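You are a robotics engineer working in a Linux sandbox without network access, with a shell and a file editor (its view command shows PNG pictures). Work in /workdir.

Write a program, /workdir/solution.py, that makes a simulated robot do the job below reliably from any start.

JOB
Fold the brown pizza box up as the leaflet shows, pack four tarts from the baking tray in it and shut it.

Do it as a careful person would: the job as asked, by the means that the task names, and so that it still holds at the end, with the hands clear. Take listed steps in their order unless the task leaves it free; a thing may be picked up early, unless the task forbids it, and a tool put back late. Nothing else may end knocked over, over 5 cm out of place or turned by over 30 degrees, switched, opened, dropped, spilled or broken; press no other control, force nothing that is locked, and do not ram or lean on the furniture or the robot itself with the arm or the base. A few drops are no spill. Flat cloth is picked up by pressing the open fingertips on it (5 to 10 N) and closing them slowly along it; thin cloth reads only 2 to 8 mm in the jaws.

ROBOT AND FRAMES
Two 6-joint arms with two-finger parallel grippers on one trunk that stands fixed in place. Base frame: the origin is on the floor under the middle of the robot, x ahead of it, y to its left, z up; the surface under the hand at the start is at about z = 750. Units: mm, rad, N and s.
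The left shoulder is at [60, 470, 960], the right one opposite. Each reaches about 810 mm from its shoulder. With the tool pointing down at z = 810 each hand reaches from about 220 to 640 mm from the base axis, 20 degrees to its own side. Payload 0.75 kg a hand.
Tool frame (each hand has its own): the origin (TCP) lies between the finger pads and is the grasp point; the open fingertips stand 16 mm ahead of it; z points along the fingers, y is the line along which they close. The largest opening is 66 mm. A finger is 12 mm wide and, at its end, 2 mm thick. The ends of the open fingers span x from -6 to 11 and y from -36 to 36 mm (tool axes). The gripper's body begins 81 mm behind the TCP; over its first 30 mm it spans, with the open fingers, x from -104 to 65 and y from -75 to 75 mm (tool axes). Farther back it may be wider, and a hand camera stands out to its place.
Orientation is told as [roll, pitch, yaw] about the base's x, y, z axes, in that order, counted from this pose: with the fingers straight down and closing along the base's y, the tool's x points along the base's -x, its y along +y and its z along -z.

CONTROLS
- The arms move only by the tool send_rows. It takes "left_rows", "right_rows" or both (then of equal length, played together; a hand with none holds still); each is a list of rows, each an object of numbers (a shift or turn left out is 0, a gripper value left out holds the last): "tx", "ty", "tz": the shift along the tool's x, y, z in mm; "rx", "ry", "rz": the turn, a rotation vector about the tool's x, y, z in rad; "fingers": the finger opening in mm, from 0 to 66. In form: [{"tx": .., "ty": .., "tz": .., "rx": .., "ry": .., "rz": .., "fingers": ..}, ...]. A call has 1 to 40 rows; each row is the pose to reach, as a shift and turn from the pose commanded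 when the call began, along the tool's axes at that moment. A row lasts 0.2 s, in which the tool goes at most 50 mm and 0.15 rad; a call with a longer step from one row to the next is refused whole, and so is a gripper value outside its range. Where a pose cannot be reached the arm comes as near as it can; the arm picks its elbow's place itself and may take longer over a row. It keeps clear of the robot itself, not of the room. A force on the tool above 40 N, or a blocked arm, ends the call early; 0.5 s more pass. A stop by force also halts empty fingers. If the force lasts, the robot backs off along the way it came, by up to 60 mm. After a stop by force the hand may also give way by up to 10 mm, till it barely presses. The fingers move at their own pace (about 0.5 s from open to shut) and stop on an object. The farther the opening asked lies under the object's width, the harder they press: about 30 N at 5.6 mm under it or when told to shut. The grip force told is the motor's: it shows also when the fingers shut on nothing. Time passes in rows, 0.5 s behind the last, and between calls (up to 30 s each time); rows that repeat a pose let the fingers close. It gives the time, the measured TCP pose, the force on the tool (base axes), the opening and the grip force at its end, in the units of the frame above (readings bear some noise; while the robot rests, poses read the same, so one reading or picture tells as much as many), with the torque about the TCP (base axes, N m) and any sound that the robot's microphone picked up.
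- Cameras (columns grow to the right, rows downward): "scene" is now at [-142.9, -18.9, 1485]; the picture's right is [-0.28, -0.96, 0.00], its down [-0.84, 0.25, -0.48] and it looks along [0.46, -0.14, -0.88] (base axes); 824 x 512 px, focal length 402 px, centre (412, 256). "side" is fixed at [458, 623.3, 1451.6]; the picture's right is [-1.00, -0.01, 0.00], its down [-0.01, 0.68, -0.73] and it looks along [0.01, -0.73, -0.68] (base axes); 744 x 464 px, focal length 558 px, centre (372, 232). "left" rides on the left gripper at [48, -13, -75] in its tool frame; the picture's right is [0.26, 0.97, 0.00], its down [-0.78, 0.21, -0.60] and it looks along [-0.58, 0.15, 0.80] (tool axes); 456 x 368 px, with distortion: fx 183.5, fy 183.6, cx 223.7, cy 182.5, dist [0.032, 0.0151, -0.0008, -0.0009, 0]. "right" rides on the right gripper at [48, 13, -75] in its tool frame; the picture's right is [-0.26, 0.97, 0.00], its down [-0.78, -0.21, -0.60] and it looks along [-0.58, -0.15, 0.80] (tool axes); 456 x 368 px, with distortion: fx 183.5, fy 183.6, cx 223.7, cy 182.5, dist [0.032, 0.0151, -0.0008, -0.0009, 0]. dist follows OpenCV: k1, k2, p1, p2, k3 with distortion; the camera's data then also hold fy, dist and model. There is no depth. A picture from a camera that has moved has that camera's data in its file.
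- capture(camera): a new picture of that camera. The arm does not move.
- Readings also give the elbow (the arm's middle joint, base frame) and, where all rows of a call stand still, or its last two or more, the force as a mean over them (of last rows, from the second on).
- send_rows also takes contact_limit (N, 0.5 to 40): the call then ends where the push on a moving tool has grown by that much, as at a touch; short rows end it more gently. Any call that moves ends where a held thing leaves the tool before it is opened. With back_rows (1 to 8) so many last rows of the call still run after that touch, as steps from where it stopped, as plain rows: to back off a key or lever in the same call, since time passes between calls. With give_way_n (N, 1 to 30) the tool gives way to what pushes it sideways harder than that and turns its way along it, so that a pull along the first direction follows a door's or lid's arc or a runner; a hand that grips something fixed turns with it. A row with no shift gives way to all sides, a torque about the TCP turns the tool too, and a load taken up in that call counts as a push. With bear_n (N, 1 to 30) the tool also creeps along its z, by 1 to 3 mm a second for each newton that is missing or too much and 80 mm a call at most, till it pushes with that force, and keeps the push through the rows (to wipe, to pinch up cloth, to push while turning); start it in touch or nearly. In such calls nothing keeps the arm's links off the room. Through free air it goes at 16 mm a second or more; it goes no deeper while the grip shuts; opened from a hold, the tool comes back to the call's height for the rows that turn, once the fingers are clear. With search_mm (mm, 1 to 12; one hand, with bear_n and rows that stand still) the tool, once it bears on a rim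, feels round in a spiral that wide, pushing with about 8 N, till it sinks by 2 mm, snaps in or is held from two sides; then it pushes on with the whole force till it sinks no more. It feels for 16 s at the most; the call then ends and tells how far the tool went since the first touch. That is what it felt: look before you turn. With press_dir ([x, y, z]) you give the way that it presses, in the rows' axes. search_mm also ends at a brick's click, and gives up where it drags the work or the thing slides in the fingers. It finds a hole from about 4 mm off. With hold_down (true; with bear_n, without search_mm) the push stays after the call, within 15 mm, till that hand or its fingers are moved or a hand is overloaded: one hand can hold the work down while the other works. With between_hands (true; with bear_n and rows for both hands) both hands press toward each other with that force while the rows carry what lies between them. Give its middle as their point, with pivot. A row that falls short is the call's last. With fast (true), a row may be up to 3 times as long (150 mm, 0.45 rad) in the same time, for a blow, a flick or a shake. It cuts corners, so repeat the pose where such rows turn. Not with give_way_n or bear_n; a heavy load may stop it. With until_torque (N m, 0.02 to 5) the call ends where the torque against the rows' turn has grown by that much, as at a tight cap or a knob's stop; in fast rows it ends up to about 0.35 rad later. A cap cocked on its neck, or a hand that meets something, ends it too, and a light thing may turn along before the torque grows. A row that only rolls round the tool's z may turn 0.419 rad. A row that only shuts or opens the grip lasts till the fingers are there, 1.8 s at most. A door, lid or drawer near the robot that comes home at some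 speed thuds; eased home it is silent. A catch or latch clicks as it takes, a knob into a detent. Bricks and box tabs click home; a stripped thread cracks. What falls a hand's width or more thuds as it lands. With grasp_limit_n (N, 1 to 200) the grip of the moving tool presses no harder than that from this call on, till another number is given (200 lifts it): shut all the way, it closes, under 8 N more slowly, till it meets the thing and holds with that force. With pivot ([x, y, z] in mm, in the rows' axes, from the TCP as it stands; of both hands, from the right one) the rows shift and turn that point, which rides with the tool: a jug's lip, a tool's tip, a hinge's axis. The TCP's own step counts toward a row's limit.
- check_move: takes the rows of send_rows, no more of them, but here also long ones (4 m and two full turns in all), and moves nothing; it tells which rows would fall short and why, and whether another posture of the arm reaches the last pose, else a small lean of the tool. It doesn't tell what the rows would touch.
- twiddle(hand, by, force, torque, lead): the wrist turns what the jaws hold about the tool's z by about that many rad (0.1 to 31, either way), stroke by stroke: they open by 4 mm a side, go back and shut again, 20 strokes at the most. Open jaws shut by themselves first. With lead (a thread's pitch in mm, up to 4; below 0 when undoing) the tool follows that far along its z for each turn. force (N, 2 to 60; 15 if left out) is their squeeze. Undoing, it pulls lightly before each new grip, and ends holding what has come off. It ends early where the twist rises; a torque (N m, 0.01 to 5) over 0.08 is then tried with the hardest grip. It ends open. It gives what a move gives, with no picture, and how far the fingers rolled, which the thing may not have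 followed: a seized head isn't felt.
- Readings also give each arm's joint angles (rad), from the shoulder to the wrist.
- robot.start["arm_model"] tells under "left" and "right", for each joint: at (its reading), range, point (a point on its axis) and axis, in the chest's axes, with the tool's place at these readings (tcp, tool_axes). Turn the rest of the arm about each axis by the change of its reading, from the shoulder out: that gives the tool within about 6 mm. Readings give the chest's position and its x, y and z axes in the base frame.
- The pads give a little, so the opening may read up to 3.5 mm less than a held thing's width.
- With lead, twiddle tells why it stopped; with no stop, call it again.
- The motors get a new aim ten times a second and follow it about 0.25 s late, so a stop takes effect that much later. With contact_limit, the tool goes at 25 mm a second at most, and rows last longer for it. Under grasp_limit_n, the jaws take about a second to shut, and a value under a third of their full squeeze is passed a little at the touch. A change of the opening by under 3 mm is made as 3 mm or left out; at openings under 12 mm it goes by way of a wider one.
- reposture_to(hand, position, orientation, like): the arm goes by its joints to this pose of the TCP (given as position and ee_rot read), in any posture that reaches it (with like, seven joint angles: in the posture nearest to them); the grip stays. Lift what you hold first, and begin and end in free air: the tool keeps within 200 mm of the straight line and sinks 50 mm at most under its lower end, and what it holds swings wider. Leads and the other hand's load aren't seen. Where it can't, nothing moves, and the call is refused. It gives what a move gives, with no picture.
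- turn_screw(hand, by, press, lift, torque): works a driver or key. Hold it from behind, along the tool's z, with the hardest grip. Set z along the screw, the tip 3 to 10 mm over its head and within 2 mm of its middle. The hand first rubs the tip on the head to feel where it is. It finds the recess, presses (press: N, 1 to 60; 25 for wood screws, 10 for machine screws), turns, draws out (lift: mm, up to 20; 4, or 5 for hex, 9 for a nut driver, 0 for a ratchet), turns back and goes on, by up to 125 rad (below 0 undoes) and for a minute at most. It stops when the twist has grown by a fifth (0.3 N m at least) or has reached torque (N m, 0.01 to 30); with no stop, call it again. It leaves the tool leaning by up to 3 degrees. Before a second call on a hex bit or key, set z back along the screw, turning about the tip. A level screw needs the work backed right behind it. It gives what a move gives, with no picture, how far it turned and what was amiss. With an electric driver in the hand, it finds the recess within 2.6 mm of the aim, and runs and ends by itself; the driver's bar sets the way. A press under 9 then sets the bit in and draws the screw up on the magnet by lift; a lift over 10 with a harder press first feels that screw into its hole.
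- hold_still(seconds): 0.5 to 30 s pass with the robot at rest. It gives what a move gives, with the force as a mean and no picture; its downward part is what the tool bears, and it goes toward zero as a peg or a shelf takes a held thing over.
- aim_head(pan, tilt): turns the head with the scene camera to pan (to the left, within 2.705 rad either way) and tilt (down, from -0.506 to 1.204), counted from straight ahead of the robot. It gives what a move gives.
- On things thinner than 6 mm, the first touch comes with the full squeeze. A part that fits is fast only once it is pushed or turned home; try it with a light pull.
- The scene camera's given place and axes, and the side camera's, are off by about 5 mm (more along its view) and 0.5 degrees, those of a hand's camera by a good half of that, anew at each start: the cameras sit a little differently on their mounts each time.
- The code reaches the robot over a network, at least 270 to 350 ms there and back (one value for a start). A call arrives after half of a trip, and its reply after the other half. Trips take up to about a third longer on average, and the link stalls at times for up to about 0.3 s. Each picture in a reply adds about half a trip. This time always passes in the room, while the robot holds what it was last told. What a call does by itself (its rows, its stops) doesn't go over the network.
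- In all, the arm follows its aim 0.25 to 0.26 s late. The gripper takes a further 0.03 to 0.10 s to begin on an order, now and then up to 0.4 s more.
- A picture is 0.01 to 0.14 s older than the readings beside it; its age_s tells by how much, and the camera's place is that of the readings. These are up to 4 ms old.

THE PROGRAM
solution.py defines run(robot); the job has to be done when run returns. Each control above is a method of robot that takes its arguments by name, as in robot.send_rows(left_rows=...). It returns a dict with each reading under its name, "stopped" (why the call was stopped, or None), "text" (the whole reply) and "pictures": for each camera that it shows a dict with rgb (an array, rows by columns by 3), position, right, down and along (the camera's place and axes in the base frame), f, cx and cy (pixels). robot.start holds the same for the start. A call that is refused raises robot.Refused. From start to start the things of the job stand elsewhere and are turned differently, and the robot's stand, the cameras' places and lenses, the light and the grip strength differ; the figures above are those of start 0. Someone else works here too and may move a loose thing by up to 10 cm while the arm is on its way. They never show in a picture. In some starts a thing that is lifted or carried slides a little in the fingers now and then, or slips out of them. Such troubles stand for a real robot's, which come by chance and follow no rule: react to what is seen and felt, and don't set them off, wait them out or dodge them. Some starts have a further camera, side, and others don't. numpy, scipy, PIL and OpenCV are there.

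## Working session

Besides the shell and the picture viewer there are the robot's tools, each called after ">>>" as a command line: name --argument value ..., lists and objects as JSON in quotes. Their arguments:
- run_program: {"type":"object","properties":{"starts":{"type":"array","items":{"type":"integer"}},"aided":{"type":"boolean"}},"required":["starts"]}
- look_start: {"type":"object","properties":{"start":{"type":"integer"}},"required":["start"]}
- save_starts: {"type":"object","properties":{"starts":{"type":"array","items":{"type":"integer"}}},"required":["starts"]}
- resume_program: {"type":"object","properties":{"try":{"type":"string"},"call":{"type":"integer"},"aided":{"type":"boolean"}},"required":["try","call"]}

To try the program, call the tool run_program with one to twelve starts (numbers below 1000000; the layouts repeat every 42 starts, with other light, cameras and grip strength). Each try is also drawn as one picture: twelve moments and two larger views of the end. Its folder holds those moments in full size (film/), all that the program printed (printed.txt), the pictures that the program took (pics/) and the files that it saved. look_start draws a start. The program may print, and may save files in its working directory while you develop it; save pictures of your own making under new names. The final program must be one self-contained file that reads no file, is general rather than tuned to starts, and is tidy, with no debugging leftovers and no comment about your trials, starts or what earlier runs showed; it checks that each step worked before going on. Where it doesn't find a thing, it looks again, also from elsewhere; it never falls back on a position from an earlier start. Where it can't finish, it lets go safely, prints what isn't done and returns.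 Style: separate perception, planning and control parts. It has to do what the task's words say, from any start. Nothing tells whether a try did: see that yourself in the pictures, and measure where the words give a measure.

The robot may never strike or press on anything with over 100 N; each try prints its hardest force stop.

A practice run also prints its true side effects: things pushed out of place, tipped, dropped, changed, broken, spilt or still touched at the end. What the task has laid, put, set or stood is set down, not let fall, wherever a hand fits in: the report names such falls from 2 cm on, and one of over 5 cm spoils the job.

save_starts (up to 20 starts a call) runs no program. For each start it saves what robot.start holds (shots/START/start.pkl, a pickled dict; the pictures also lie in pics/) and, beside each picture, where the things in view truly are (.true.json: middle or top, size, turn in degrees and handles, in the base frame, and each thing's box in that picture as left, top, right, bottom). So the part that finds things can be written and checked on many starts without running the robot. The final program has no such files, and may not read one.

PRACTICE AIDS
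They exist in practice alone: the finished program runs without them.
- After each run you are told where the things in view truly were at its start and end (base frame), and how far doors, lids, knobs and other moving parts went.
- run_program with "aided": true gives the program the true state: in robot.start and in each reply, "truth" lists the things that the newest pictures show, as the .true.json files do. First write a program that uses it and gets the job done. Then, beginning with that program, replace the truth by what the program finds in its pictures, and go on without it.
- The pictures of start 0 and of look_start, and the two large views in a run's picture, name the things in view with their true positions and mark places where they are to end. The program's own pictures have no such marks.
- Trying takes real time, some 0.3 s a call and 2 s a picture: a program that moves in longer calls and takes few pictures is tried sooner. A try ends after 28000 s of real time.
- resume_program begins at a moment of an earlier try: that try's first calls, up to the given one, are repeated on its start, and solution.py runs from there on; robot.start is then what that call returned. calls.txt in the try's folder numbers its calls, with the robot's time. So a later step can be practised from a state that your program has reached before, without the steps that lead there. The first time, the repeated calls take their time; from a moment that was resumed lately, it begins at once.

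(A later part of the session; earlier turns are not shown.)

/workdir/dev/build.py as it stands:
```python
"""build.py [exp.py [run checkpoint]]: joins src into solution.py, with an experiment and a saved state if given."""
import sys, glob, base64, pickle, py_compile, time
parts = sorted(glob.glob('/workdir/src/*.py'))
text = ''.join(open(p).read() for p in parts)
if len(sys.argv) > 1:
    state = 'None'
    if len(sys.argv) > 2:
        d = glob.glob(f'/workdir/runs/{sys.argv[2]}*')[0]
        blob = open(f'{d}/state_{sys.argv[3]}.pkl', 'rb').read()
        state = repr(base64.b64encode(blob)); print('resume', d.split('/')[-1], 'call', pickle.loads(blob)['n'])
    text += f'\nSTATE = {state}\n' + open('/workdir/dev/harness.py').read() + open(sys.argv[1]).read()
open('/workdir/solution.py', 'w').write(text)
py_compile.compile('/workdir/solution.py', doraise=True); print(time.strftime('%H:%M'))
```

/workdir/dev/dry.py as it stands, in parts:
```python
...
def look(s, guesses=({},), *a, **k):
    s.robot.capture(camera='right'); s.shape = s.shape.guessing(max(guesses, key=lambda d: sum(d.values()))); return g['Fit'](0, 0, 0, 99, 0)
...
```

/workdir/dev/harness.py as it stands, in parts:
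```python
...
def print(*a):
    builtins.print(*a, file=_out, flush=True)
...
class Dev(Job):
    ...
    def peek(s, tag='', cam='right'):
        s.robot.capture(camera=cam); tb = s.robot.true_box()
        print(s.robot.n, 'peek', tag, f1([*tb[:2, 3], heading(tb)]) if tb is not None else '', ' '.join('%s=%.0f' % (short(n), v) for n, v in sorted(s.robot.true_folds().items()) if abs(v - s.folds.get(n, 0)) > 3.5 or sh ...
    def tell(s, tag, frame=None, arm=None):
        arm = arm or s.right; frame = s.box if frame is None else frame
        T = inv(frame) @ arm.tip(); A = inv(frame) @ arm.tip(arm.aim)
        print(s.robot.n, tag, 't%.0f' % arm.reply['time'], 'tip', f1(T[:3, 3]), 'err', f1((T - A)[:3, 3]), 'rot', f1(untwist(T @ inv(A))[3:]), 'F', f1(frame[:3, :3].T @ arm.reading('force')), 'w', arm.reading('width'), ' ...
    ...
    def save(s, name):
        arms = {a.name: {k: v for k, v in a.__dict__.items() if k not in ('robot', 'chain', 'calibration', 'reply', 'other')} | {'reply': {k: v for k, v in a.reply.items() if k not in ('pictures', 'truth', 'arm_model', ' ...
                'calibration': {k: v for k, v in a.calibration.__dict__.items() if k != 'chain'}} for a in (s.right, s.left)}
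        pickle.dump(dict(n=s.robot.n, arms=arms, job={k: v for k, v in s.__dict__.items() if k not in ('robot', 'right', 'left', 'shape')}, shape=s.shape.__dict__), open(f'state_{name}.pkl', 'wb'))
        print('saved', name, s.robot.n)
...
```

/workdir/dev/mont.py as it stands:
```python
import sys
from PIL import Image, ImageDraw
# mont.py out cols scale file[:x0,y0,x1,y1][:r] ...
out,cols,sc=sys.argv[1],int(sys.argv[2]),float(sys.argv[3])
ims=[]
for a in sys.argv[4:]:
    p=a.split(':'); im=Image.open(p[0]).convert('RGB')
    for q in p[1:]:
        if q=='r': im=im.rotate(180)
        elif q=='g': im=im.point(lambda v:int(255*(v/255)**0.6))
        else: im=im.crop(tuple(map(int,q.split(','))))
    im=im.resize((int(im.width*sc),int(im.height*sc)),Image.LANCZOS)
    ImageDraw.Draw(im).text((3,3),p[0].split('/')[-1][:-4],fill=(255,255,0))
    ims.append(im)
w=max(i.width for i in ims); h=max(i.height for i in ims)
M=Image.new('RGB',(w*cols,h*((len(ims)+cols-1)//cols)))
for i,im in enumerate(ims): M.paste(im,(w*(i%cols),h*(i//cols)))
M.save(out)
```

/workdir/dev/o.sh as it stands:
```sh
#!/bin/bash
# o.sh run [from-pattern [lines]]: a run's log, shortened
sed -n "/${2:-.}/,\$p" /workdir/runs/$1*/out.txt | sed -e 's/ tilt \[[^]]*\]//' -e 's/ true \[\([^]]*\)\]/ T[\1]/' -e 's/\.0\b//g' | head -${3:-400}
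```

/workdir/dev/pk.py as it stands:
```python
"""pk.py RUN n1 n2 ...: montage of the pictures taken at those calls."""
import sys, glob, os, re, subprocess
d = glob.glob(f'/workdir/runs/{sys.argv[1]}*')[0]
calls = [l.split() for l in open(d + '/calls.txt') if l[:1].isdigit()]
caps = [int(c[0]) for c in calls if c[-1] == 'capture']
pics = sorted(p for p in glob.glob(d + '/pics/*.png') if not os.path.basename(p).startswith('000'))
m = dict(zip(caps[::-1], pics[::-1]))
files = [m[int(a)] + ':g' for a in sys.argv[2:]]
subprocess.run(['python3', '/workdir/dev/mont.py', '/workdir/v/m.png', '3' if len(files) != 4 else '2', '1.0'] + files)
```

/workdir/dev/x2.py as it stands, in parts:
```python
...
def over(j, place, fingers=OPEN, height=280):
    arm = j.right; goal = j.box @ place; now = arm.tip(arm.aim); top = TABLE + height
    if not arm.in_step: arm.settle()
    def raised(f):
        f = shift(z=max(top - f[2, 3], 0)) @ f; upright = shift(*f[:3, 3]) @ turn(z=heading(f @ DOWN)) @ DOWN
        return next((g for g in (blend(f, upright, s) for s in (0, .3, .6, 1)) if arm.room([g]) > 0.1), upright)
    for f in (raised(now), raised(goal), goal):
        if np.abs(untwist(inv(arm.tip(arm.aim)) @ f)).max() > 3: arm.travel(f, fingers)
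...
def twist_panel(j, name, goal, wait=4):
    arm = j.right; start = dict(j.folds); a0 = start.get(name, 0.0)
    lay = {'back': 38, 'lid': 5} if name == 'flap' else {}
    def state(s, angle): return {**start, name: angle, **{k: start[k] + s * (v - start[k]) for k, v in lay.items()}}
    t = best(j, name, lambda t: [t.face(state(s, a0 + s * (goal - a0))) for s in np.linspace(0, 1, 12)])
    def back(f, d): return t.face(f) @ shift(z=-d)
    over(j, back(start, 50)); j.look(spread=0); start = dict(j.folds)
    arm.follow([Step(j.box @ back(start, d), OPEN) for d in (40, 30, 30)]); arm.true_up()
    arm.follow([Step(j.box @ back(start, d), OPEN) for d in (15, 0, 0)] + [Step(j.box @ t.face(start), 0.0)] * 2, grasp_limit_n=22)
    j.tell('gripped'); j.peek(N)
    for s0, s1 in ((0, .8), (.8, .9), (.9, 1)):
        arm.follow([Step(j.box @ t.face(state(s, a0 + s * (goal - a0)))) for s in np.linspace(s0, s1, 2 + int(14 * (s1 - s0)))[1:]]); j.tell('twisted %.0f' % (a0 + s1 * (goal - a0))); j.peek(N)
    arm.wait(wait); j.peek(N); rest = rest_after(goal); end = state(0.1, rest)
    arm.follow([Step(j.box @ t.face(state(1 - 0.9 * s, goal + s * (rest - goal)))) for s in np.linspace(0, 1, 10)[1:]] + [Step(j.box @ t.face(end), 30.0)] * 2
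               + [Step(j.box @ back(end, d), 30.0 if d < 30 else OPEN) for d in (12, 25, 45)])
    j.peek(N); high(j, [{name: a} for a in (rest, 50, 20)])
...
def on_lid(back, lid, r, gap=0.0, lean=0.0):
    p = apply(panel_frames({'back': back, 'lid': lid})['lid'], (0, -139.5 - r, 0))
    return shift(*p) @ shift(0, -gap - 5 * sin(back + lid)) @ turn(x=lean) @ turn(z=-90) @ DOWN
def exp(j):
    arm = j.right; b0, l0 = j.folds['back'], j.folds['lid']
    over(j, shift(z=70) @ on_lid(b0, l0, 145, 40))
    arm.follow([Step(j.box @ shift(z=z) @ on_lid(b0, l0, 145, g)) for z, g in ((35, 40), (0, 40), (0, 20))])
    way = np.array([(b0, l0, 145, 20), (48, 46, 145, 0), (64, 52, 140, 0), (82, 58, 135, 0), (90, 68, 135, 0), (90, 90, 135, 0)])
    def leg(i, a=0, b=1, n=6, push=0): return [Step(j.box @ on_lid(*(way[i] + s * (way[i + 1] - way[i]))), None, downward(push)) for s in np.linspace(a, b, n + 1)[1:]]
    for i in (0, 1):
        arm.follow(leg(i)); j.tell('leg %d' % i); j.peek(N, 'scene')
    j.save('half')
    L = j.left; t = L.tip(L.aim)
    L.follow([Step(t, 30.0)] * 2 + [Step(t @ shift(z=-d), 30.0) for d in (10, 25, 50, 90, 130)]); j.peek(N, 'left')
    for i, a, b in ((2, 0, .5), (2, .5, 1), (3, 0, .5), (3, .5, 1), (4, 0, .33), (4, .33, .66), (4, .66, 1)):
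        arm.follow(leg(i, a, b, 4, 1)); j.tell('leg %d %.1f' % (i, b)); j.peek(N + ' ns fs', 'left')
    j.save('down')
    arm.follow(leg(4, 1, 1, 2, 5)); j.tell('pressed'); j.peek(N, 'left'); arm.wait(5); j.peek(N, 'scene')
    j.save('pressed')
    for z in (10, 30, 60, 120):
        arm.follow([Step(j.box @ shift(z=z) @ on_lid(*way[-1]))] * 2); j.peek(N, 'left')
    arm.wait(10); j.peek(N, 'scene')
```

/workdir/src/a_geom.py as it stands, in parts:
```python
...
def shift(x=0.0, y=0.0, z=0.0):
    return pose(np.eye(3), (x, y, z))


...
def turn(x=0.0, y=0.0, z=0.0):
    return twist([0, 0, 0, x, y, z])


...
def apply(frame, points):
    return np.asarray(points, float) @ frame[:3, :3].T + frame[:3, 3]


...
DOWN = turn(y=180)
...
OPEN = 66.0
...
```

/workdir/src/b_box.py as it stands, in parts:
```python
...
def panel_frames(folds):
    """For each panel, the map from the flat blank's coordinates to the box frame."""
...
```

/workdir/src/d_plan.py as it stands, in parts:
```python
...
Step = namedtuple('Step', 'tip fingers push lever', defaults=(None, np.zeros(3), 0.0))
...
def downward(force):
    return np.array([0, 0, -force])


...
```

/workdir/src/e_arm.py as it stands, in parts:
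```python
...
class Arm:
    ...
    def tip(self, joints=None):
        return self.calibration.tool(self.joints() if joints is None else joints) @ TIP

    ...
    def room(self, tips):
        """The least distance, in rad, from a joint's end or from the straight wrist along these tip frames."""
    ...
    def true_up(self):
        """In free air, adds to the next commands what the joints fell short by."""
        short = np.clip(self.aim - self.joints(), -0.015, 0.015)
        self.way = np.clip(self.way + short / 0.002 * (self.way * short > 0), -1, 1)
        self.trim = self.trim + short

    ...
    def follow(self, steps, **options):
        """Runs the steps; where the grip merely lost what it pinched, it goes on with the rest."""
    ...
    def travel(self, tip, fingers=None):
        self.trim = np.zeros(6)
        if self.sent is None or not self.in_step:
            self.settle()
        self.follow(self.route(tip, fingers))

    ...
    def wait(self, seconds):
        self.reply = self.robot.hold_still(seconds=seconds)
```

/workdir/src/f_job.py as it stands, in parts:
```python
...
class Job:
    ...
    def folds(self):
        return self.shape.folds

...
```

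```bash
cd /workdir && dev/o.sh 047
```

```text
584 leg 0 t1202 tip [-0.8 -121 182.5] err [-0.8 -1.1 0.7] rot [-0.2 -0 0.1] F [-1.4 -0.6 -0.4] w 66 g 0
585 peek back lid flap fw nw [382 -205 -1] back=47 fw=89 flap=104 lid=46 nw=89
586 leg 1 t1204 tip [-0.8 -58.8 170.8] err [-0.8 -1.9 -0.1] rot [-0.1 -0 0] F [-2.1 -2.1 0.6] w 66 g 0
587 peek back lid flap fw nw [382 -205 -1] back=61 fw=89 flap=104 lid=54 nw=89
saved half 587
589 peek back lid flap fw nw [382 -202 -1] back=61 fw=89 flap=104 lid=53 nw=89
590 leg 2 0.5 t1210 tip [-1.1 -28.7 155.2] err [-1.1 -2.8 -1.3] rot [-0.2 0.1 0] F [-2.6 -1.7 1] w 66 g 0.2
591 peek back lid flap fw nw ns fs [383 -133 -1] back=52 fw=89 flap=104 lid=49 ns=90 nw=89
592 leg 2 1 t1212 tip [-0.7 -1.4 135.8] err [-0.7 -2.5 -1] rot [0 -0.1 0.3] F [-1.9 -1.6 -0.4] w 66 g 0.1
593 peek back lid flap fw nw ns fs [382 -109 -1] back=54 fw=89 flap=104 lid=51 ns=90 nw=89
594 leg 3 0.5 t1214 tip [0 16 119.3] err [0 -1.6 -0.7] rot [-0.3 0.2 -0.2] F [-2.4 -2 0.7] w 66 g 0
595 peek back lid flap fw nw ns fs [383 -88 -1] back=55 fw=89 flap=104 lid=51 ns=90 nw=89
596 leg 3 1 t1216 tip [1.6 28.4 102.2] err [1.6 -2.9 0.9] rot [-0.1 -0 -0.3] F [-2.1 -2.8 3.5] w 66 g 0.1
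597 peek back lid flap fw nw ns fs [384 -65 -1] back=40 fw=89 flap=113 lid=66 ns=90 nw=89
598 leg 4 0.3 t1219 tip [2.8 34.1 86.8] err [2.8 -3.3 1.7] rot [0 -0.2 -0.3] F [-2 -2.3 4] w 66 g 0.1
599 peek back lid flap fw nw ns fs [386 -50 -1] back=20 fs=88 fw=89 flap=115 lid=86 ns=90 nw=89
600 leg 4 0.7 t1221 tip [7.8 39.2 79.1] err [7.9 -2.3 10.7] rot [0.8 -1.2 -0.9] F [-2.9 -5.7 16.4] w 65.7 g 0.1
601 peek back lid flap fw nw ns fs [390 -42 -2] back=12 fbe=93 fs=88 fw=89 flap=119 lid=93 nbe=92 ns=90 nw=89
602 leg 4 1 t1223 tip [13.2 43.9 75.1] err [13.2 0.4 24.3] rot [1.9 -2.7 -1] F [-6 -10.1 28.9] w 65.7 g 0
603 peek back lid flap fw nw ns fs [394 -34 -2] back=8 fbe=100 fs=88 fw=89 flap=119 lid=96 nbe=100 ns=90 nw=89
saved down 603
604 pressed t1225 tip [12.5 45.2 69.1] err [12.5 1.7 18.3] rot [1.7 -2.3 -1] F [0.5 -3.1 23.5] w 66 g 0.1
605 peek back lid flap fw nw [394 -32 -2] back=-0 fbe=114 fw=90 flap=120 lid=103 nbe=114 nw=92
607 peek back lid flap fw nw [394 -32 -2] back=-0 fbe=115 fw=91 flap=120 lid=104 nbe=114 nw=92
saved pressed 607
609 peek back lid flap fw nw [392 -33 -2] back=-0 fbe=111 fw=91 flap=117 lid=103 nbe=111 nw=93
611 peek back lid flap fw nw [386 -30 -2] back=11 fw=89 flap=116 lid=91 nw=90
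613 peek back lid flap fw nw [386 -29 -1] back=24 fw=89 flap=104 lid=75 nw=90
615 peek back lid flap fw nw [386 -29 -1] back=24 fw=89 flap=104 lid=68 nw=90
617 peek back lid flap fw nw [386 -29 -1] back=25 fw=89 flap=104 lid=67 nw=90
saved end 617
real 48 s
```

View /workdir/runs/047_start0/film.png

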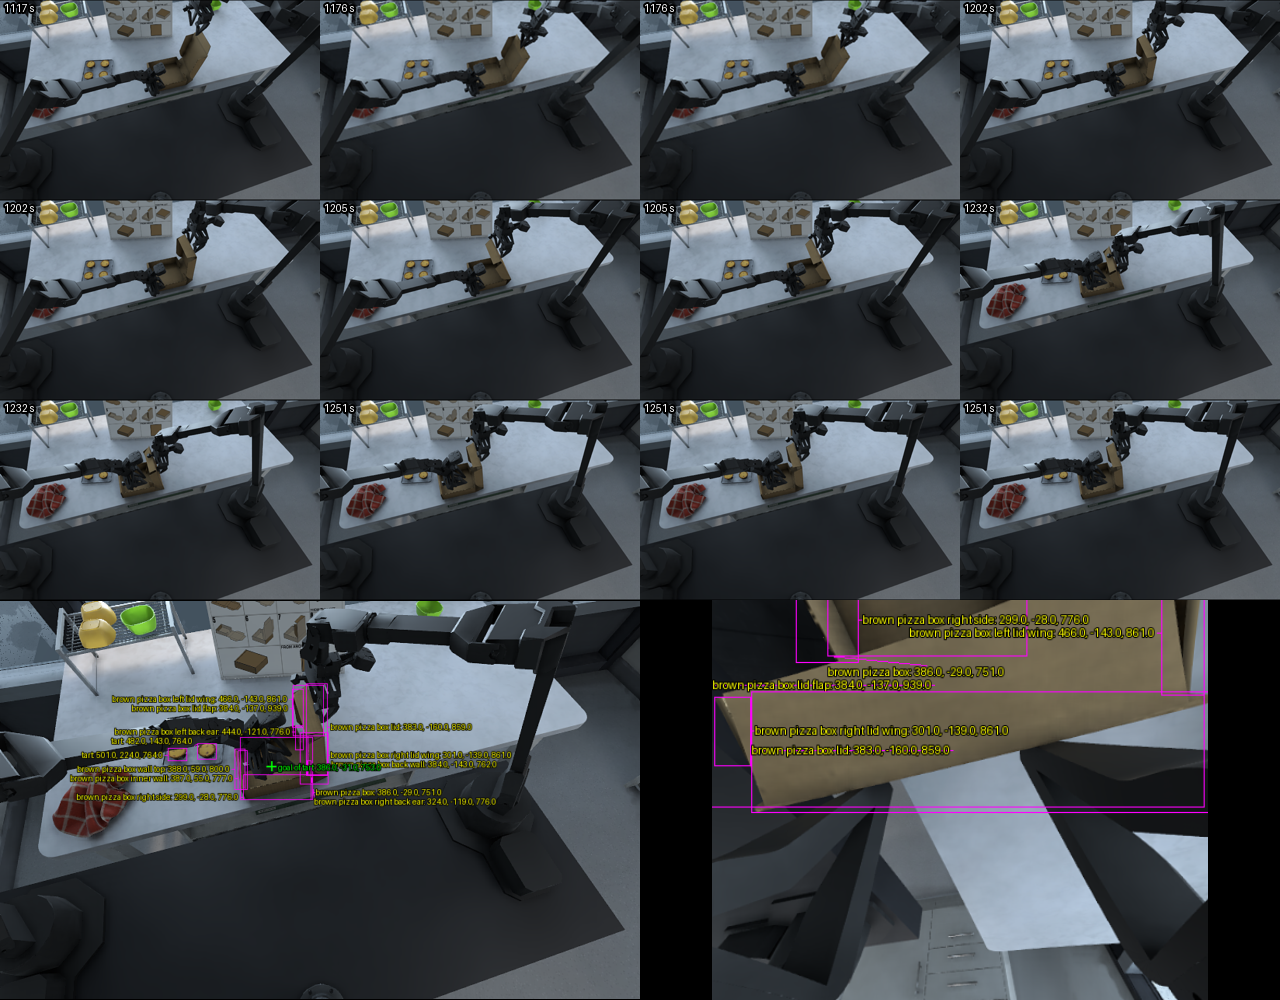

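```bash
cd /workdir && python3 - <<'E'
s=open('dev/x2.py').read()
s=s[:s.index('def exp(j):')]
s+='''BACKSTOP = shift(0, 96, 36) @ turn(x=-42) @ turn(z=90) @ DOWN
def exp(j):
    L = j.left; t = L.tip(L.aim); rb, shape = j.box, j.shape
    L.follow([Step(t, 30.0)] * 2 + [Step(t @ shift(z=-d), 30.0 if d < 40 else OPEN) for d in (10, 25, 50, 90, 130)])
    L.travel(j.box @ shift(0, 40, 50) @ BACKSTOP, OPEN); j.look(arm=L, spread=10); j.peek(N, 'left')
    L.follow([Step(j.box @ shift(0, y, z) @ BACKSTOP) for y, z in ((30, 25), (15, 5), (10, 0), (10, 0))]); L.true_up()
    L.follow([Step(j.box @ shift(0, y, 0) @ BACKSTOP) for y in (5, 0, -2, -2)]); j.tell('stop', arm=L); j.peek(N, 'left')
    j.box, j.shape = rb, shape; j.save('stop')
    arm = j.right; b0, l0 = j.folds['back'], j.folds['lid']
    over(j, shift(z=70) @ on_lid(b0, l0, 145, 40))
    arm.follow([Step(j.box @ shift(z=z) @ on_lid(b0, l0, 145, g)) for z, g in ((35, 40), (0, 40), (0, 20))])
    way = np.array([(b0, l0, 145, 20, 0), (48, 46, 145, 0, 0), (64, 54, 140, -5, 10), (82, 62, 135, -10, 20), (90, 72, 130, -12, 25), (90, 90, 130, -12, 25)])
    def leg(i, a=0, b=1, n=6, push=0): return [Step(j.box @ on_lid(*(way[i] + s * (way[i + 1] - way[i]))), None, downward(push)) for s in np.linspace(a, b, n + 1)[1:]]
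    for i in (0, 1):
        arm.follow(leg(i)); j.tell('leg %d' % i); j.peek(N, 'left')
    j.save('half')
    for i, a, b in ((2, 0, .5), (2, .5, 1), (3, 0, .5), (3, .5, 1), (4, 0, .33), (4, .33, .66), (4, .66, 1)):
        arm.follow(leg(i, a, b, 4, 1)); j.tell('leg %d %.1f' % (i, b)); j.peek(N + ' ns fs', 'left')
    j.save('down')
    arm.follow(leg(4, 1, 1, 2, 5)); j.tell('pressed'); j.peek(N, 'left'); arm.wait(5); j.peek(N, 'scene')
    j.save('pressed')
    for z in (10, 30, 60, 120):
        arm.follow([Step(j.box @ shift(z=z) @ on_lid(*way[-1]))] * 2); j.peek(N, 'left')
    arm.wait(10); j.peek(N, 'scene')
'''
open('dev/x2.py','w').write(s)
E
python3 dev/build.py dev/x2.py 046 fl2 && python3 dev/dry.py 0 | tail -5; cat dev/dry.py | head -50
```

```text
resume 046_start0 call 580
22:15
sim time 61.69999999999998
"""Dry run of solution.py against a kinematic stand-in (no pictures) to catch slips of the pen."""
import pickle, sys, numpy as np
g = {'DRY': 1}; exec(open('/workdir/solution.py').read(), g); G = type('G', (), g)
st = pickle.load(open('/workdir/shots/%s/start.pkl' % (sys.argv[1] if len(sys.argv) > 1 else 0), 'rb'))
import json, glob
truth = [t for f in glob.glob('/workdir/shots/%s/pics/*.true.json' % (sys.argv[1] if len(sys.argv) > 1 else 0)) for t in json.load(open(f))['things']]
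class Fake:
    class Refused(Exception): pass
    def __init__(s):
        s.start = dict(st, truth=truth); s.t = 0; s.r = dict(s.start)
        s.K = {h: g['Chain'](st['arm_model'][h], np.array(st['chest position'])) for h in ('left', 'right')}
        s.q = {h: s.K[h].zero.copy() for h in s.K}; s.cmd = {h: s.K[h].tool for h in s.K}; s.w = {h: 66. for h in s.K}
        if g.get('STATE'):
            for h, d in pickle.loads(g['base64'].b64decode(g['STATE']))['arms'].items():
                s.K[h].__dict__.update(d['chain']); s.q[h] = d['aim']; s.cmd[h] = d['sent'] if d['sent'] is not None else s.K[h].tool
    def reply(s):
        r = dict(s.r, stopped=None, text='', time=s.t)
        for h in s.K:
            T = s.cmd[h]; r[h + '_position'] = T[:3, 3]; r[h + '_ee_rot'] = g['Rotation'].from_matrix((T @ g['DOWN'])[:3, :3]).as_euler('xyz')
            r[h + '_joint angles'] = np.insert(s.q[h], 2, 0); r[h + '_width'] = s.w[h]
        return r
    def go(s, h, T):
        s.cmd[h] = T; s.q[h], miss = s.K[h].solve(T, s.q[h]); lo, hi = s.K[h].limits.T
        if miss > 1 or (s.q[h] < lo).any() or (s.q[h] > hi).any(): print('   !! out of reach', h, np.round(s.q[h], 2), miss)
    def reposture_to(s, hand, position, orientation):
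        s.go(hand, g['pose'](g['Rotation'].from_euler('xyz', orientation).as_matrix() @ g['DOWN'][:3, :3], position)); s.t += 1.5; return s.reply()
    def send_rows(s, **k):
        for h in s.K:
            rows = k.get(h + '_rows'); A = s.cmd[h]; L = A
            for row in rows or []:
                T = A @ g['twist']([row['tx'], row['ty'], row['tz'], *np.degrees([row['rx'], row['ry'], row['rz']])])
                d = g['untwist'](g['inv'](L) @ T); assert np.linalg.norm(d[:3]) <= 50 and np.linalg.norm(d[3:]) <= 8.59, d
                assert 0 <= row.get('fingers', 0) <= 66, row
                s.go(h, T); L = T; s.w[h] = row.get('fingers', s.w[h]); s.t += .2
        s.t += .9; return s.reply()
    def capture(s, camera): s.t += .4; return s.reply()
    def hold_still(s, seconds): s.t += seconds; return s.reply()
    def check_move(s, **k): return s.reply()
    def aim_head(s, **k): return s.reply()
def look(s, guesses=({},), *a, **k):
    s.robot.capture(camera='right'); s.shape = s.shape.guessing(max(guesses, key=lambda d: sum(d.values()))); return g['Fit'](0, 0, 0, 99, 0)
g['Job'].look = look; g['CHEAT'] = False
_p = g['print']
g['print'] = lambda *a: _p(*a) if len(sys.argv) > 2 or any(k in str(a[0]) for k in ('Traceback', 'FAIL')) else None
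g['Arm'].correct_push = lambda *a: False
g['Arm'].load = lambda s: (15.0, 0.0)
import os; os.chdir('/tmp'); f = Fake(); g['run'](f); print('sim time', f.t)
```

>>> resume_program --try "046_start0" --call 580 --aided true

```text
start 0: the program ran to its end; ended at 1261 s after 42 calls; force stops 0; side effects: tart box front is still touched; picture: runs/048_start0/film.png
truly, at the start (base frame, mm): brown pizza box middle [438.0, -149.0, 751.0], turned 156.0 degrees; tart middle [501.0, 224.0, 764.0], turned 87.0 degrees; brown pizza box inside top [438.0, -150.0, 753.0], turned 156.0 degrees; tart middle [564.0, 124.0, 764.0], turned 37.0 degrees; tart middle [583.0, 206.0, 764.0], turned 137.0 degrees; tart middle [482.0, 143.0, 764.0], turned -13.0 degrees; baking tray middle [532.0, 174.0, 754.0], turned -13.0 degrees; brown pizza box right front ear middle [385.0, 3.0, 751.0], turned to -0.0 degrees (shut 90.0, open 0.0); brown pizza box right side middle [337.0, -104.0, 751.0], turned to 0.0 degrees (shut 90.0, open 0.0); red towel middle [416.0, 440.0, 771.0], its own corners [[446.0, 491.0, 751.0], [460.0, 377.0, 751.0], [414.0, 402.0, 787.0], [389.0, 546.0, 751.0]], 27% lying open; brown pizza box right back ear middle [291.0, -209.0, 751.0], turned to 0.0 degrees (shut 90.0, open 0.0); brown pizza box inner wall middle [508.0, 7.0, 751.0], turned to 0.0 degrees (shut 90.0, open 0.0); brown pizza box wall top middle [497.0, -18.0, 751.0], turned to -0.0 degrees (shut 90.0, open 0.0); brown pizza box front wall middle [486.0, -43.0, 751.0], turned to -0.0 degrees (shut 90.0, open 0.0); brown pizza box back wall middle [391.0, -255.0, 751.0], turned to -0.0 degrees (shut 90.0, open 0.0); brown pizza box right lid wing middle [253.0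, -317.0, 751.0], turned to 0.0 degrees (shut 90.0, open 0.0)
truly, at the end (base frame, mm): brown pizza box middle [382.0, -207.0, 751.0], turned 180.0 degrees; tart middle [501.0, 224.0, 764.0], turned 87.0 degrees; brown pizza box inside top [382.0, -209.0, 753.0], turned 180.0 degrees; tart middle [564.0, 124.0, 764.0], turned 37.0 degrees; tart middle [583.0, 206.0, 764.0], turned 137.0 degrees; tart middle [482.0, 143.0, 764.0], turned -13.0 degrees; brown pizza box wall top middle [383.0, -119.0, 800.0], turned to 75.6 degrees (shut 90.0, open 0.0); brown pizza box front wall middle [383.0, -115.0, 776.0], turned to 89.6 degrees (shut 90.0, open 0.0); brown pizza box inner wall middle [383.0, -123.0, 778.0], turned to 103.2 degrees (shut 90.0, open 0.0); brown pizza box lid flap middle [381.0, -264.0, 945.0], turned to 103.0 degrees (shut 90.0, open 0.0); brown pizza box left side middle [468.0, -208.0, 776.0], turned to 90.1 degrees (shut 90.0, open 0.0); brown pizza box right side middle [295.0, -206.0, 776.0], turned to 89.5 degrees (shut 90.0, open 0.0); brown pizza box lid middle [381.0, -305.0, 872.0], turned to 55.7 degrees (shut 90.0, open 0.0); brown pizza box left lid wing middle [464.0, -287.0, 870.0], turned to 88.0 degrees (shut 90.0, open 0.0); brown pizza box right lid wing middle [299.0, -285.0, 870.0], turned to 88.9 degrees (shut 90.0, open 0.0); brown pizza box left back ear middle [441.0, -297.0, 775.0], turned to 87.1 degrees (shut 90.0, open 0.0)
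truly, parts that move: brown pizza box right front ear turns from 90 (shut) to 0 (open) degrees: -0 at the start, -0 to -0 on the way, -0 at the end; brown pizza box right side turns from 90 (shut) to 0 (open) degrees: 0 at the start, 0 to 89.6 on the way, 89.5 at the end; brown pizza box right back ear turns from 90 (shut) to 0 (open) degrees: 0 at the start, 0 to 84.2 on the way, 84.2 at the end; brown pizza box inner wall turns from 90 (shut) to 0 (open) degrees: 0 at the start, 0 to 103.2 on the way, 103.2 at the end; brown pizza box wall top turns from 90 (shut) to 0 (open) degrees: -0 at the start, -0 to 76 on the way, 75.6 at the end; brown pizza box front wall turns from 90 (shut) to 0 (open) degrees: -0 at the start, -0 to 89.6 on the way, 89.6 at the end; brown pizza box back wall turns from 90 (shut) to 0 (open) degrees: -0 at the start, -0 to 90.5 on the way, 84.8 at the end; brown pizza box right lid wing turns from 90 (shut) to 0 (open) degrees: 0 at the start, 0 to 89.4 on the way, 88.9 at the end
```

```bash
cd /workdir && dev/o.sh 048
```

```text
583 look 114/1 box [388.1 -203.3 751 -0.7] T[382 -204 -1] 
584 peek back lid flap fw nw [382 -204 -1] fw=89 flap=104 lid=36 nw=89
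586 stop t1208 tip [1.1 94 35.1] err [1.1 -0 -0.9] rot [0.1 0.1 0] F [-2.7 3.3 1.3] w 66 g 0.1
587 peek back lid flap fw nw [382 -207 -1] fw=89 flap=104 lid=36 nw=89
saved stop 587
591 leg 0 t1216 tip [-0.6 -121.6 182.3] err [-0.6 -1.7 0.5] rot [-0.3 0 0.1] F [-2.6 -1.5 -0.6] w 66 g 0.1
592 peek back lid flap fw nw [382 -207 -1] back=48 fw=89 flap=104 lid=47 nw=89
593 leg 1 t1218 tip [-0.8 -48.7 168.1] err [-0.8 -1.3 -0.8] rot [-0.2 0.1 0.1] F [-2.5 -1.3 0.3] w 66 g 0
594 peek back lid flap fw nw [382 -207 -1] back=64 fw=89 flap=104 lid=56 nw=89
saved half 594
595 leg 2 0.5 t1220 tip [3.6 -17.9 155.3] err [3.6 -5.3 3.3] rot [0 -0.4 -0.1] F [1.2 -1.3 4] w 65.7 g 0.1
596 peek back lid flap fw nw ns fs [384 -205 -1] back=73 fs=89 fw=88 flap=104 lid=58 ns=90 nw=89
597 leg 2 1 t1223 tip [1.8 14.3 130] err [1.8 -3 0.6] rot [0.1 -0.4 -0.3] F [0.1 -0.9 3.5] w 65.7 g 0.1
598 peek back lid flap fw nw ns fs [383 -206 -1] back=84 fs=90 fw=88 flap=104 lid=61 ns=90 nw=89
599 leg 3 0.5 t1225 tip [0.3 30.3 109.8] err [0.3 -1 -0.9] rot [-0.3 -0.2 -0] F [0.2 -0.1 2.2] w 65.7 g 0.1
600 peek back lid flap fw nw ns fs [382 -206 -1] back=88 fs=90 fw=88 flap=103 lid=67 ns=90 nw=89
601 leg 3 1 t1227 tip [-0.4 40.9 91.1] err [-0.4 -1.3 0.2] rot [-0.3 -0.2 0.3] F [1.6 -0.1 1] w 66 g 0
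602 peek back lid flap fw nw ns fs [382 -207 -1] back=90 fs=90 fw=88 flap=103 lid=72 ns=90 nw=89
603 leg 4 0.3 t1229 tip [-0.6 44.3 77.5] err [-0.5 -2 -0.4] rot [-0.4 0.1 0.3] F [0.1 -1.3 1.7] w 66 g 0
604 peek back lid flap fw nw ns fs [382 -207 -1] back=90 fs=90 fw=88 flap=103 lid=79 ns=90 nw=89
605 leg 4 0.7 t1232 tip [-0.1 47.3 63.8] err [-0.1 -1.8 -0.8] rot [-0.4 0.1 0] F [-1.9 -1.6 1.6] w 65.7 g 0.1
606 peek back lid flap fw nw ns fs [382 -207 -1] back=90 fs=90 fw=88 flap=103 lid=85 ns=90 nw=89
607 leg 4 1 t1234 tip [0.7 49.7 50.8] err [0.7 -0.8 0] rot [-0.1 -0.1 -0.1] F [-0.1 -0.3 0.3] w 66 g 0.1
608 peek back lid flap fw nw ns fs [382 -207 -1] back=90 fs=90 fw=88 flap=103 lid=91 ns=90 nw=89
saved down 608
609 pressed t1235 tip [-0.3 49.1 49.4] err [-0.3 -1.4 -1.4] rot [-0.2 -0.1 0.1] F [0.6 1 1.9] w 66 g 0
610 peek back lid flap fw nw [382 -207 -1] back=90 fw=88 flap=103 lid=92 nw=89
612 peek back lid flap fw nw [382 -207 -1] back=90 fw=88 flap=103 lid=92 nw=89
saved pressed 612
614 peek back lid flap fw nw [382 -207 -1] back=89 fw=88 flap=103 lid=88 nw=89
616 peek back lid flap fw nw [382 -207 0] back=86 fw=88 flap=103 lid=82 nw=89
618 peek back lid flap fw nw [382 -207 -1] back=85 fw=88 flap=103 lid=73 nw=89
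620 peek back lid flap fw nw [382 -207 0] fw=88 flap=103 lid=56 nw=89
622 peek back lid flap fw nw [382 -207 0] fw=88 flap=103 lid=56 nw=89
saved end 622
real 58 s
```

View /workdir/runs/048_start0/film.png

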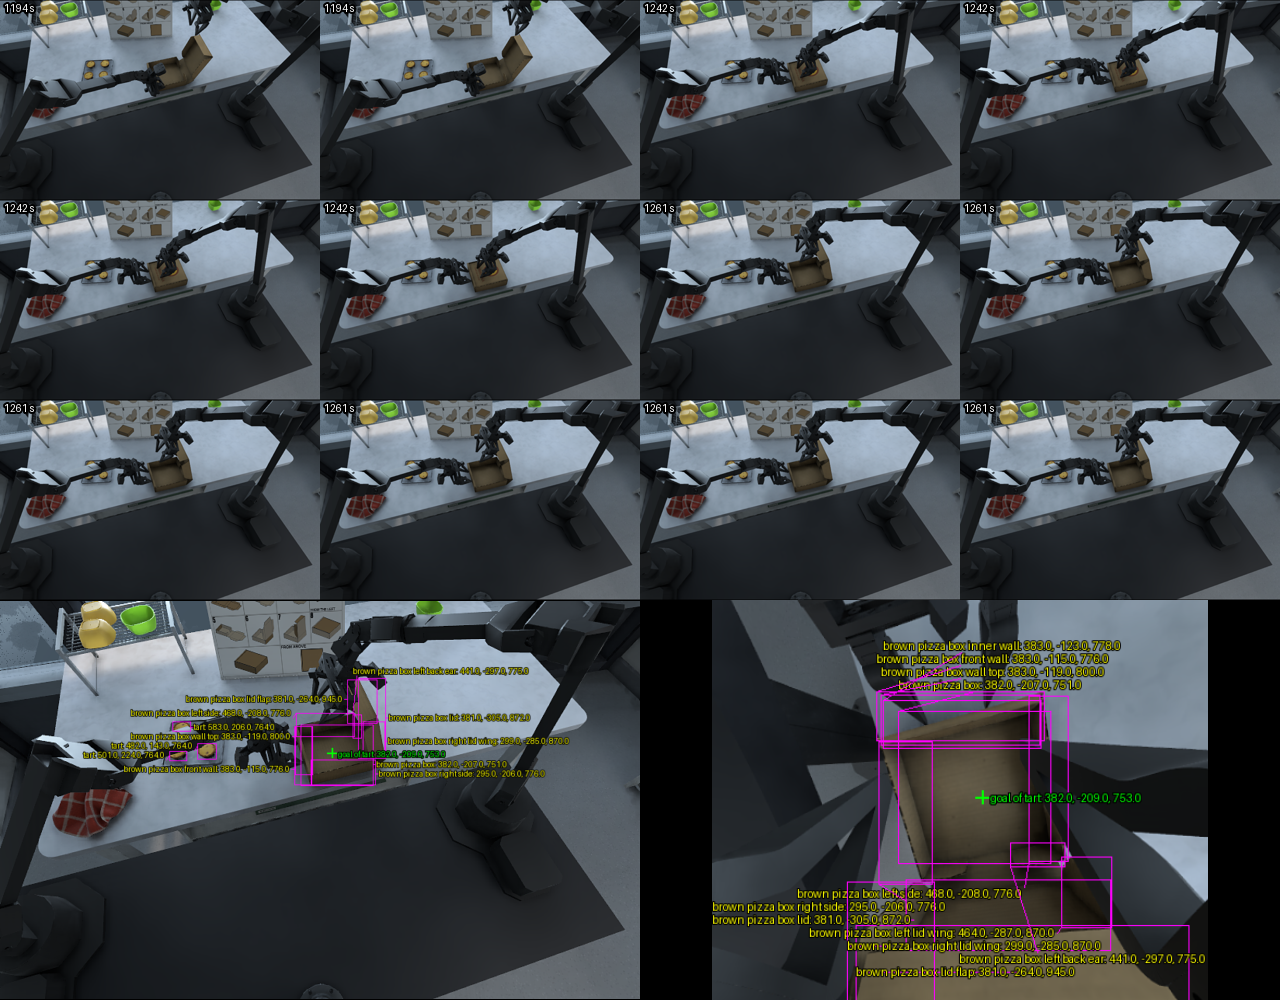

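```bash
cd /workdir && python3 - <<'E'
s=open('dev/x2.py').read()
s=s[:s.index('def exp(j):')]
s=s.replace("lay = {'back': 38, 'lid': 5} if name == 'flap' else {}","lay = {'back': 42, 'lid': 25} if name == 'flap' else {}")
s+='''def backstop(j):
    L = j.left; t = L.tip(L.aim); rb, shape = j.box, j.shape
    L.follow([Step(t, 30.0)] * 2 + [Step(t @ shift(z=-d), 30.0 if d < 40 else OPEN) for d in (10, 25, 50, 90, 130)])
    L.travel(j.box @ shift(0, 40, 50) @ BACKSTOP, OPEN); j.look(arm=L, spread=10); j.peek(N, 'left')
    L.follow([Step(j.box @ shift(0, y, z) @ BACKSTOP) for y, z in ((30, 25), (15, 5), (10, 0), (10, 0))]); L.true_up()
    L.follow([Step(j.box @ shift(0, y, 0) @ BACKSTOP) for y in (5, 2, 0, 0)]); j.tell('stop', arm=L); j.peek(N, 'left')
    j.lb = j.box; j.box, j.shape = rb, shape
def lever(back, lid, lean, gap, flip, r=55):
    p = apply(panel_frames({'back': back, 'lid': lid})['lid'], (0, -139.5 - r, 0))
    return shift(*p) @ shift(0, -gap) @ turn(x=lean) @ shift(0, -OPEN / 2 - 1) @ turn(z=180 * flip) @ DOWN
def lower(j):
    arm = j.right; b0, l0 = j.folds['back'], j.folds['lid']
    way = np.array([(b0, l0, 50, 25), (b0, l0, 50, 0), (65, 55, 45, -2), (85, 62, 40, -3), (90, 68, 37, -3)])
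    j.flip = max((0, 1), key=lambda f: min(arm.room([j.box @ lever(*w, f) for w in way]), .5))
    print('room', [arm.room([j.box @ lever(*w, f) for w in way]) for f in (0, 1)])
    over(j, shift(0, -50, 60) @ lever(*way[0], j.flip))
    arm.follow([Step(j.box @ shift(0, -d * .8, d) @ lever(*way[0], j.flip)) for d in (40, 20, 0, 0)]); arm.true_up(); j.peek(N, 'scene')
    for i in range(4):
        arm.follow([Step(j.box @ lever(*(way[i] + s * (way[i + 1] - way[i])), j.flip), None, np.array([0, 1.5, -1.0 * i]) * (i > 0)) for s in np.linspace(0, 1, 6)[1:]]); j.tell('leg %d' % i); j.peek(N, 'left'); j.peek(N, 'scene')
def exp(j):
    twist_panel(j, 'flap', 100, 3); j.peek(N, 'scene'); j.save('fl1')
    backstop(j); j.save('stop')
    lower(j); j.save('low')
    L = j.left; j.rb = j.box; j.box = j.lb
    L.follow([Step(j.box @ shift(0, y, z) @ BACKSTOP) for y, z in ((8, 0), (20, 5), (35, 30), (35, 65), (35, 65))]); j.peek(N, 'left'); j.peek(N, 'scene'); j.save('off')
'''
open('dev/x2.py','w').write(s)
E
python3 dev/build.py dev/x2.py 045 nw2 && python3 dev/dry.py 0 v | grep -E "room|!!|FAIL|Trace|Error|sim"
```

```text
resume 045_start0 call 538
22:24
room [np.float64(0.6587185266907682), -inf]
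sim time 63.30000000000014
```

>>> resume_program --try "045_start0" --call 538 --aided true

```text
start 0: the program ran to its end; ended at 1190 s after 46 calls; force stops 0; side effects: tart box lid is still touched; picture: runs/049_start0/film.png
truly, at the start (base frame, mm): brown pizza box middle [438.0, -149.0, 751.0], turned 156.0 degrees; tart middle [501.0, 224.0, 764.0], turned 87.0 degrees; brown pizza box inside top [438.0, -150.0, 753.0], turned 156.0 degrees; tart middle [564.0, 124.0, 764.0], turned 37.0 degrees; tart middle [583.0, 206.0, 764.0], turned 137.0 degrees; tart middle [482.0, 143.0, 764.0], turned -13.0 degrees; baking tray middle [532.0, 174.0, 754.0], turned -13.0 degrees; brown pizza box right front ear middle [385.0, 3.0, 751.0], turned to -0.0 degrees (shut 90.0, open 0.0); brown pizza box right side middle [337.0, -104.0, 751.0], turned to 0.0 degrees (shut 90.0, open 0.0); red towel middle [416.0, 440.0, 771.0], its own corners [[446.0, 491.0, 751.0], [460.0, 377.0, 751.0], [414.0, 402.0, 787.0], [389.0, 546.0, 751.0]], 27% lying open; brown pizza box right back ear middle [291.0, -209.0, 751.0], turned to 0.0 degrees (shut 90.0, open 0.0); brown pizza box inner wall middle [508.0, 7.0, 751.0], turned to 0.0 degrees (shut 90.0, open 0.0); brown pizza box wall top middle [497.0, -18.0, 751.0], turned to -0.0 degrees (shut 90.0, open 0.0); brown pizza box front wall middle [486.0, -43.0, 751.0], turned to -0.0 degrees (shut 90.0, open 0.0); brown pizza box back wall middle [391.0, -255.0, 751.0], turned to -0.0 degrees (shut 90.0, open 0.0); brown pizza box right lid wing middle [253.0, -317.0, 751.0], turned to 0.0 degrees (shut 90.0, open 0.0)
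truly, at the end (base frame, mm): brown pizza box middle [381.0, -205.0, 751.0], turned 179.0 degrees; tart middle [501.0, 224.0, 764.0], turned 87.0 degrees; brown pizza box inside top [381.0, -207.0, 753.0], turned 179.0 degrees; tart middle [564.0, 124.0, 764.0], turned 37.0 degrees; tart middle [583.0, 206.0, 764.0], turned 137.0 degrees; tart middle [482.0, 143.0, 764.0], turned -13.0 degrees; brown pizza box back wall middle [379.0, -296.0, 776.0], turned to 90.5 degrees (shut 90.0, open 0.0); brown pizza box lid flap middle [382.0, -118.0, 849.0], turned to 54.6 degrees (shut 90.0, open 0.0); brown pizza box left back ear middle [439.0, -294.0, 776.0], turned to 90.0 degrees (shut 90.0, open 0.0); brown pizza box lid middle [380.0, -215.0, 830.0], turned to 69.1 degrees (shut 90.0, open 0.0); brown pizza box right back ear middle [320.0, -292.0, 775.0], turned to 90.0 degrees (shut 90.0, open 0.0); brown pizza box wall top middle [382.0, -117.0, 800.0], turned to 76.0 degrees (shut 90.0, open 0.0); brown pizza box front wall middle [382.0, -113.0, 776.0], turned to 89.6 degrees (shut 90.0, open 0.0); brown pizza box left lid wing middle [463.0, -207.0, 813.0], turned to 89.0 degrees (shut 90.0, open 0.0); brown pizza box right lid wing middle [298.0, -204.0, 813.0], turned to 89.5 degrees (shut 90.0, open 0.0); brown pizza box left side middle [468.0, -207.0, 776.0], turned to 88.5 degrees (shut 90.0, open 0.0)
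truly, parts that move: brown pizza box right front ear turns from 90 (shut) to 0 (open) degrees: -0 at the start, -0 to -0 on the way, -0 at the end; brown pizza box right side turns from 90 (shut) to 0 (open) degrees: 0 at the start, 0 to 90.2 on the way, 89.9 at the end; brown pizza box right back ear turns from 90 (shut) to 0 (open) degrees: 0 at the start, 0 to 90 on the way, 90 at the end; brown pizza box inner wall turns from 90 (shut) to 0 (open) degrees: 0 at the start, 0 to 102.9 on the way, 102.9 at the end; brown pizza box wall top turns from 90 (shut) to 0 (open) degrees: -0 at the start, -0 to 76.1 on the way, 76 at the end; brown pizza box front wall turns from 90 (shut) to 0 (open) degrees: -0 at the start, -0 to 89.6 on the way, 89.6 at the end; brown pizza box back wall turns from 90 (shut) to 0 (open) degrees: -0 at the start, -0 to 90.5 on the way, 90.5 at the end; brown pizza box right lid wing turns from 90 (shut) to 0 (open) degrees: 0 at the start, 0 to 89.5 on the way, 89.5 at the end
```

```bash
cd /workdir && dev/o.sh 049; python3 dev/pk.py 049 576 577 583 584 2>&1 | tail -1
```

```text
540 look 183/21 box [389.6 -212.5 750.9 -0.9] T[383 -205 -1] nw=96(90)
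542 gripped t1128 tip [0 -172.7 226.4] err [0 0.9 -0.6] rot [0.2 0.3 0.1] F [0.6 -0.6 2] w 2.1 g 18.6
543 peek back lid flap fw nw [383 -205 -1] ffe=90 fw=89 flap=-0 lid=32 nw=90
544 twisted 80 t1132 tip [-1.3 -165.7 206.2] err [-1.3 2.2 -1.5] rot [0.6 -0.1 -0.1] F [-1.9 -1.6 1.1] w 2.1 g 18.6
545 peek back lid flap fw nw [382 -206 -1] fw=89 flap=75 lid=40 nw=90
546 twisted 90 t1134 tip [-1.1 -166.9 201.6] err [-1.1 1.9 -1.4] rot [0.4 -0 -0.2] F [-2.4 -1.5 -0.4] w 2.1 g 19.1
547 peek back lid flap fw nw [382 -206 -1] fw=89 flap=85 lid=39 nw=90
548 twisted 100 t1136 tip [-1.2 -169.2 196.6] err [-1.2 1 -1.3] rot [0.5 -0.1 0.1] F [-1.9 -3.1 0.6] w 2.1 g 19
549 peek back lid flap fw nw [382 -206 -1] fw=89 flap=96 lid=38 nw=90
551 peek back lid flap fw nw [382 -206 -1] fw=89 flap=96 lid=38 nw=90
553 peek back lid flap fw nw [382 -206 -1] back=40 fw=89 flap=55 lid=37 nw=90
556 look 135/17 box [390.8 -213.1 749.4 -1.3] T[382 -206 -1] back=45(40) lid=31(37) flap=59(55)
557 peek back lid flap fw nw [382 -206 -1] back=40 fw=89 flap=55 lid=37
558 peek back lid flap fw nw [382 -206 -1] back=40 fw=89 flap=55 lid=37
saved fl1 558
561 look 116/2 box [388 -204.3 750.7 -1] T[382 -205 -1] lid=31(36)
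562 peek back lid flap fw nw [382 -205 -1] fw=89 flap=55 lid=36 nw=90
564 stop t1166 tip [0.5 96.4 37.4] err [0.5 0.4 1.4] rot [-0.2 -0.3 -0.1] F [-2.5 4.6 2.2] w 66 g 0
565 peek back lid flap fw nw [382 -205 -1] fw=89 flap=55 lid=36 nw=90
saved stop 565
room [np.float64(0.6503002984000477), -inf]
569 peek back lid flap fw nw [382 -206 -1] back=40 fw=89 lid=36 nw=90
570 leg 0 t1177 tip [1.9 -162.4 61.6] err [1.9 -0.7 -0.8] rot [-0.3 0.1 -0.5] F [2.8 -0.9 -1.3] w 66 g 0
571 peek back lid flap fw nw [382 -206 -1] back=41 fw=89 lid=36 nw=90
572 peek back lid flap fw nw [382 -206 -1] back=41 fw=89 lid=36 nw=90
573 leg 1 t1180 tip [0.2 -107.4 68.7] err [0.2 0.2 -0.5] rot [-0 0.2 -0.1] F [1.7 -0.6 -1.2] w 66 g 0
574 peek back lid flap fw nw [381 -206 -1] back=70 fbe=88 fw=89 lid=47 nw=90
575 peek back lid flap fw nw [381 -206 -1] back=70 fbe=88 fw=89 lid=47 nw=90
576 leg 2 t1182 tip [-1 -74.8 57] err [-1 -1.4 -1.5] rot [-0.3 0 0.2] F [-2.7 -0.2 1.9] w 66 g 0
577 peek back lid flap fw nw [380 -206 -1] back=88 fbe=90 fw=89 flap=55 lid=58 nbe=90 nw=90
578 peek back lid flap fw nw [380 -206 -1] back=89 fbe=90 fw=89 flap=55 lid=58 nbe=90 nw=90
579 leg 3 t1186 tip [-0.6 -67 49.1] err [-0.6 -1.8 -1.7] rot [-0.2 0.4 -0.1] F [-2.7 -2.2 0.7] w 66 g 0
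580 peek back lid flap fw nw [381 -206 -1] back=90 fbe=90 fw=89 flap=55 lid=69 nbe=90 nw=90
581 peek back lid flap fw nw [381 -206 -1] back=90 fbe=90 fw=89 flap=55 lid=69 nbe=90 nw=90
saved low 581
583 peek back lid flap fw nw [381 -205 -1] back=90 fbe=90 fw=89 flap=55 lid=69 nbe=90 nw=90
584 peek back lid flap fw nw [381 -205 -1] back=90 fbe=90 fw=89 flap=55 lid=69 nbe=90 nw=90
saved off 584
saved end 584
real 77 s
KeyError: 576
```

```bash
cd /workdir && python3 dev/pk.py 049 580 581 583 584 2>&1 | tail -1
```

```text
(no output)
```

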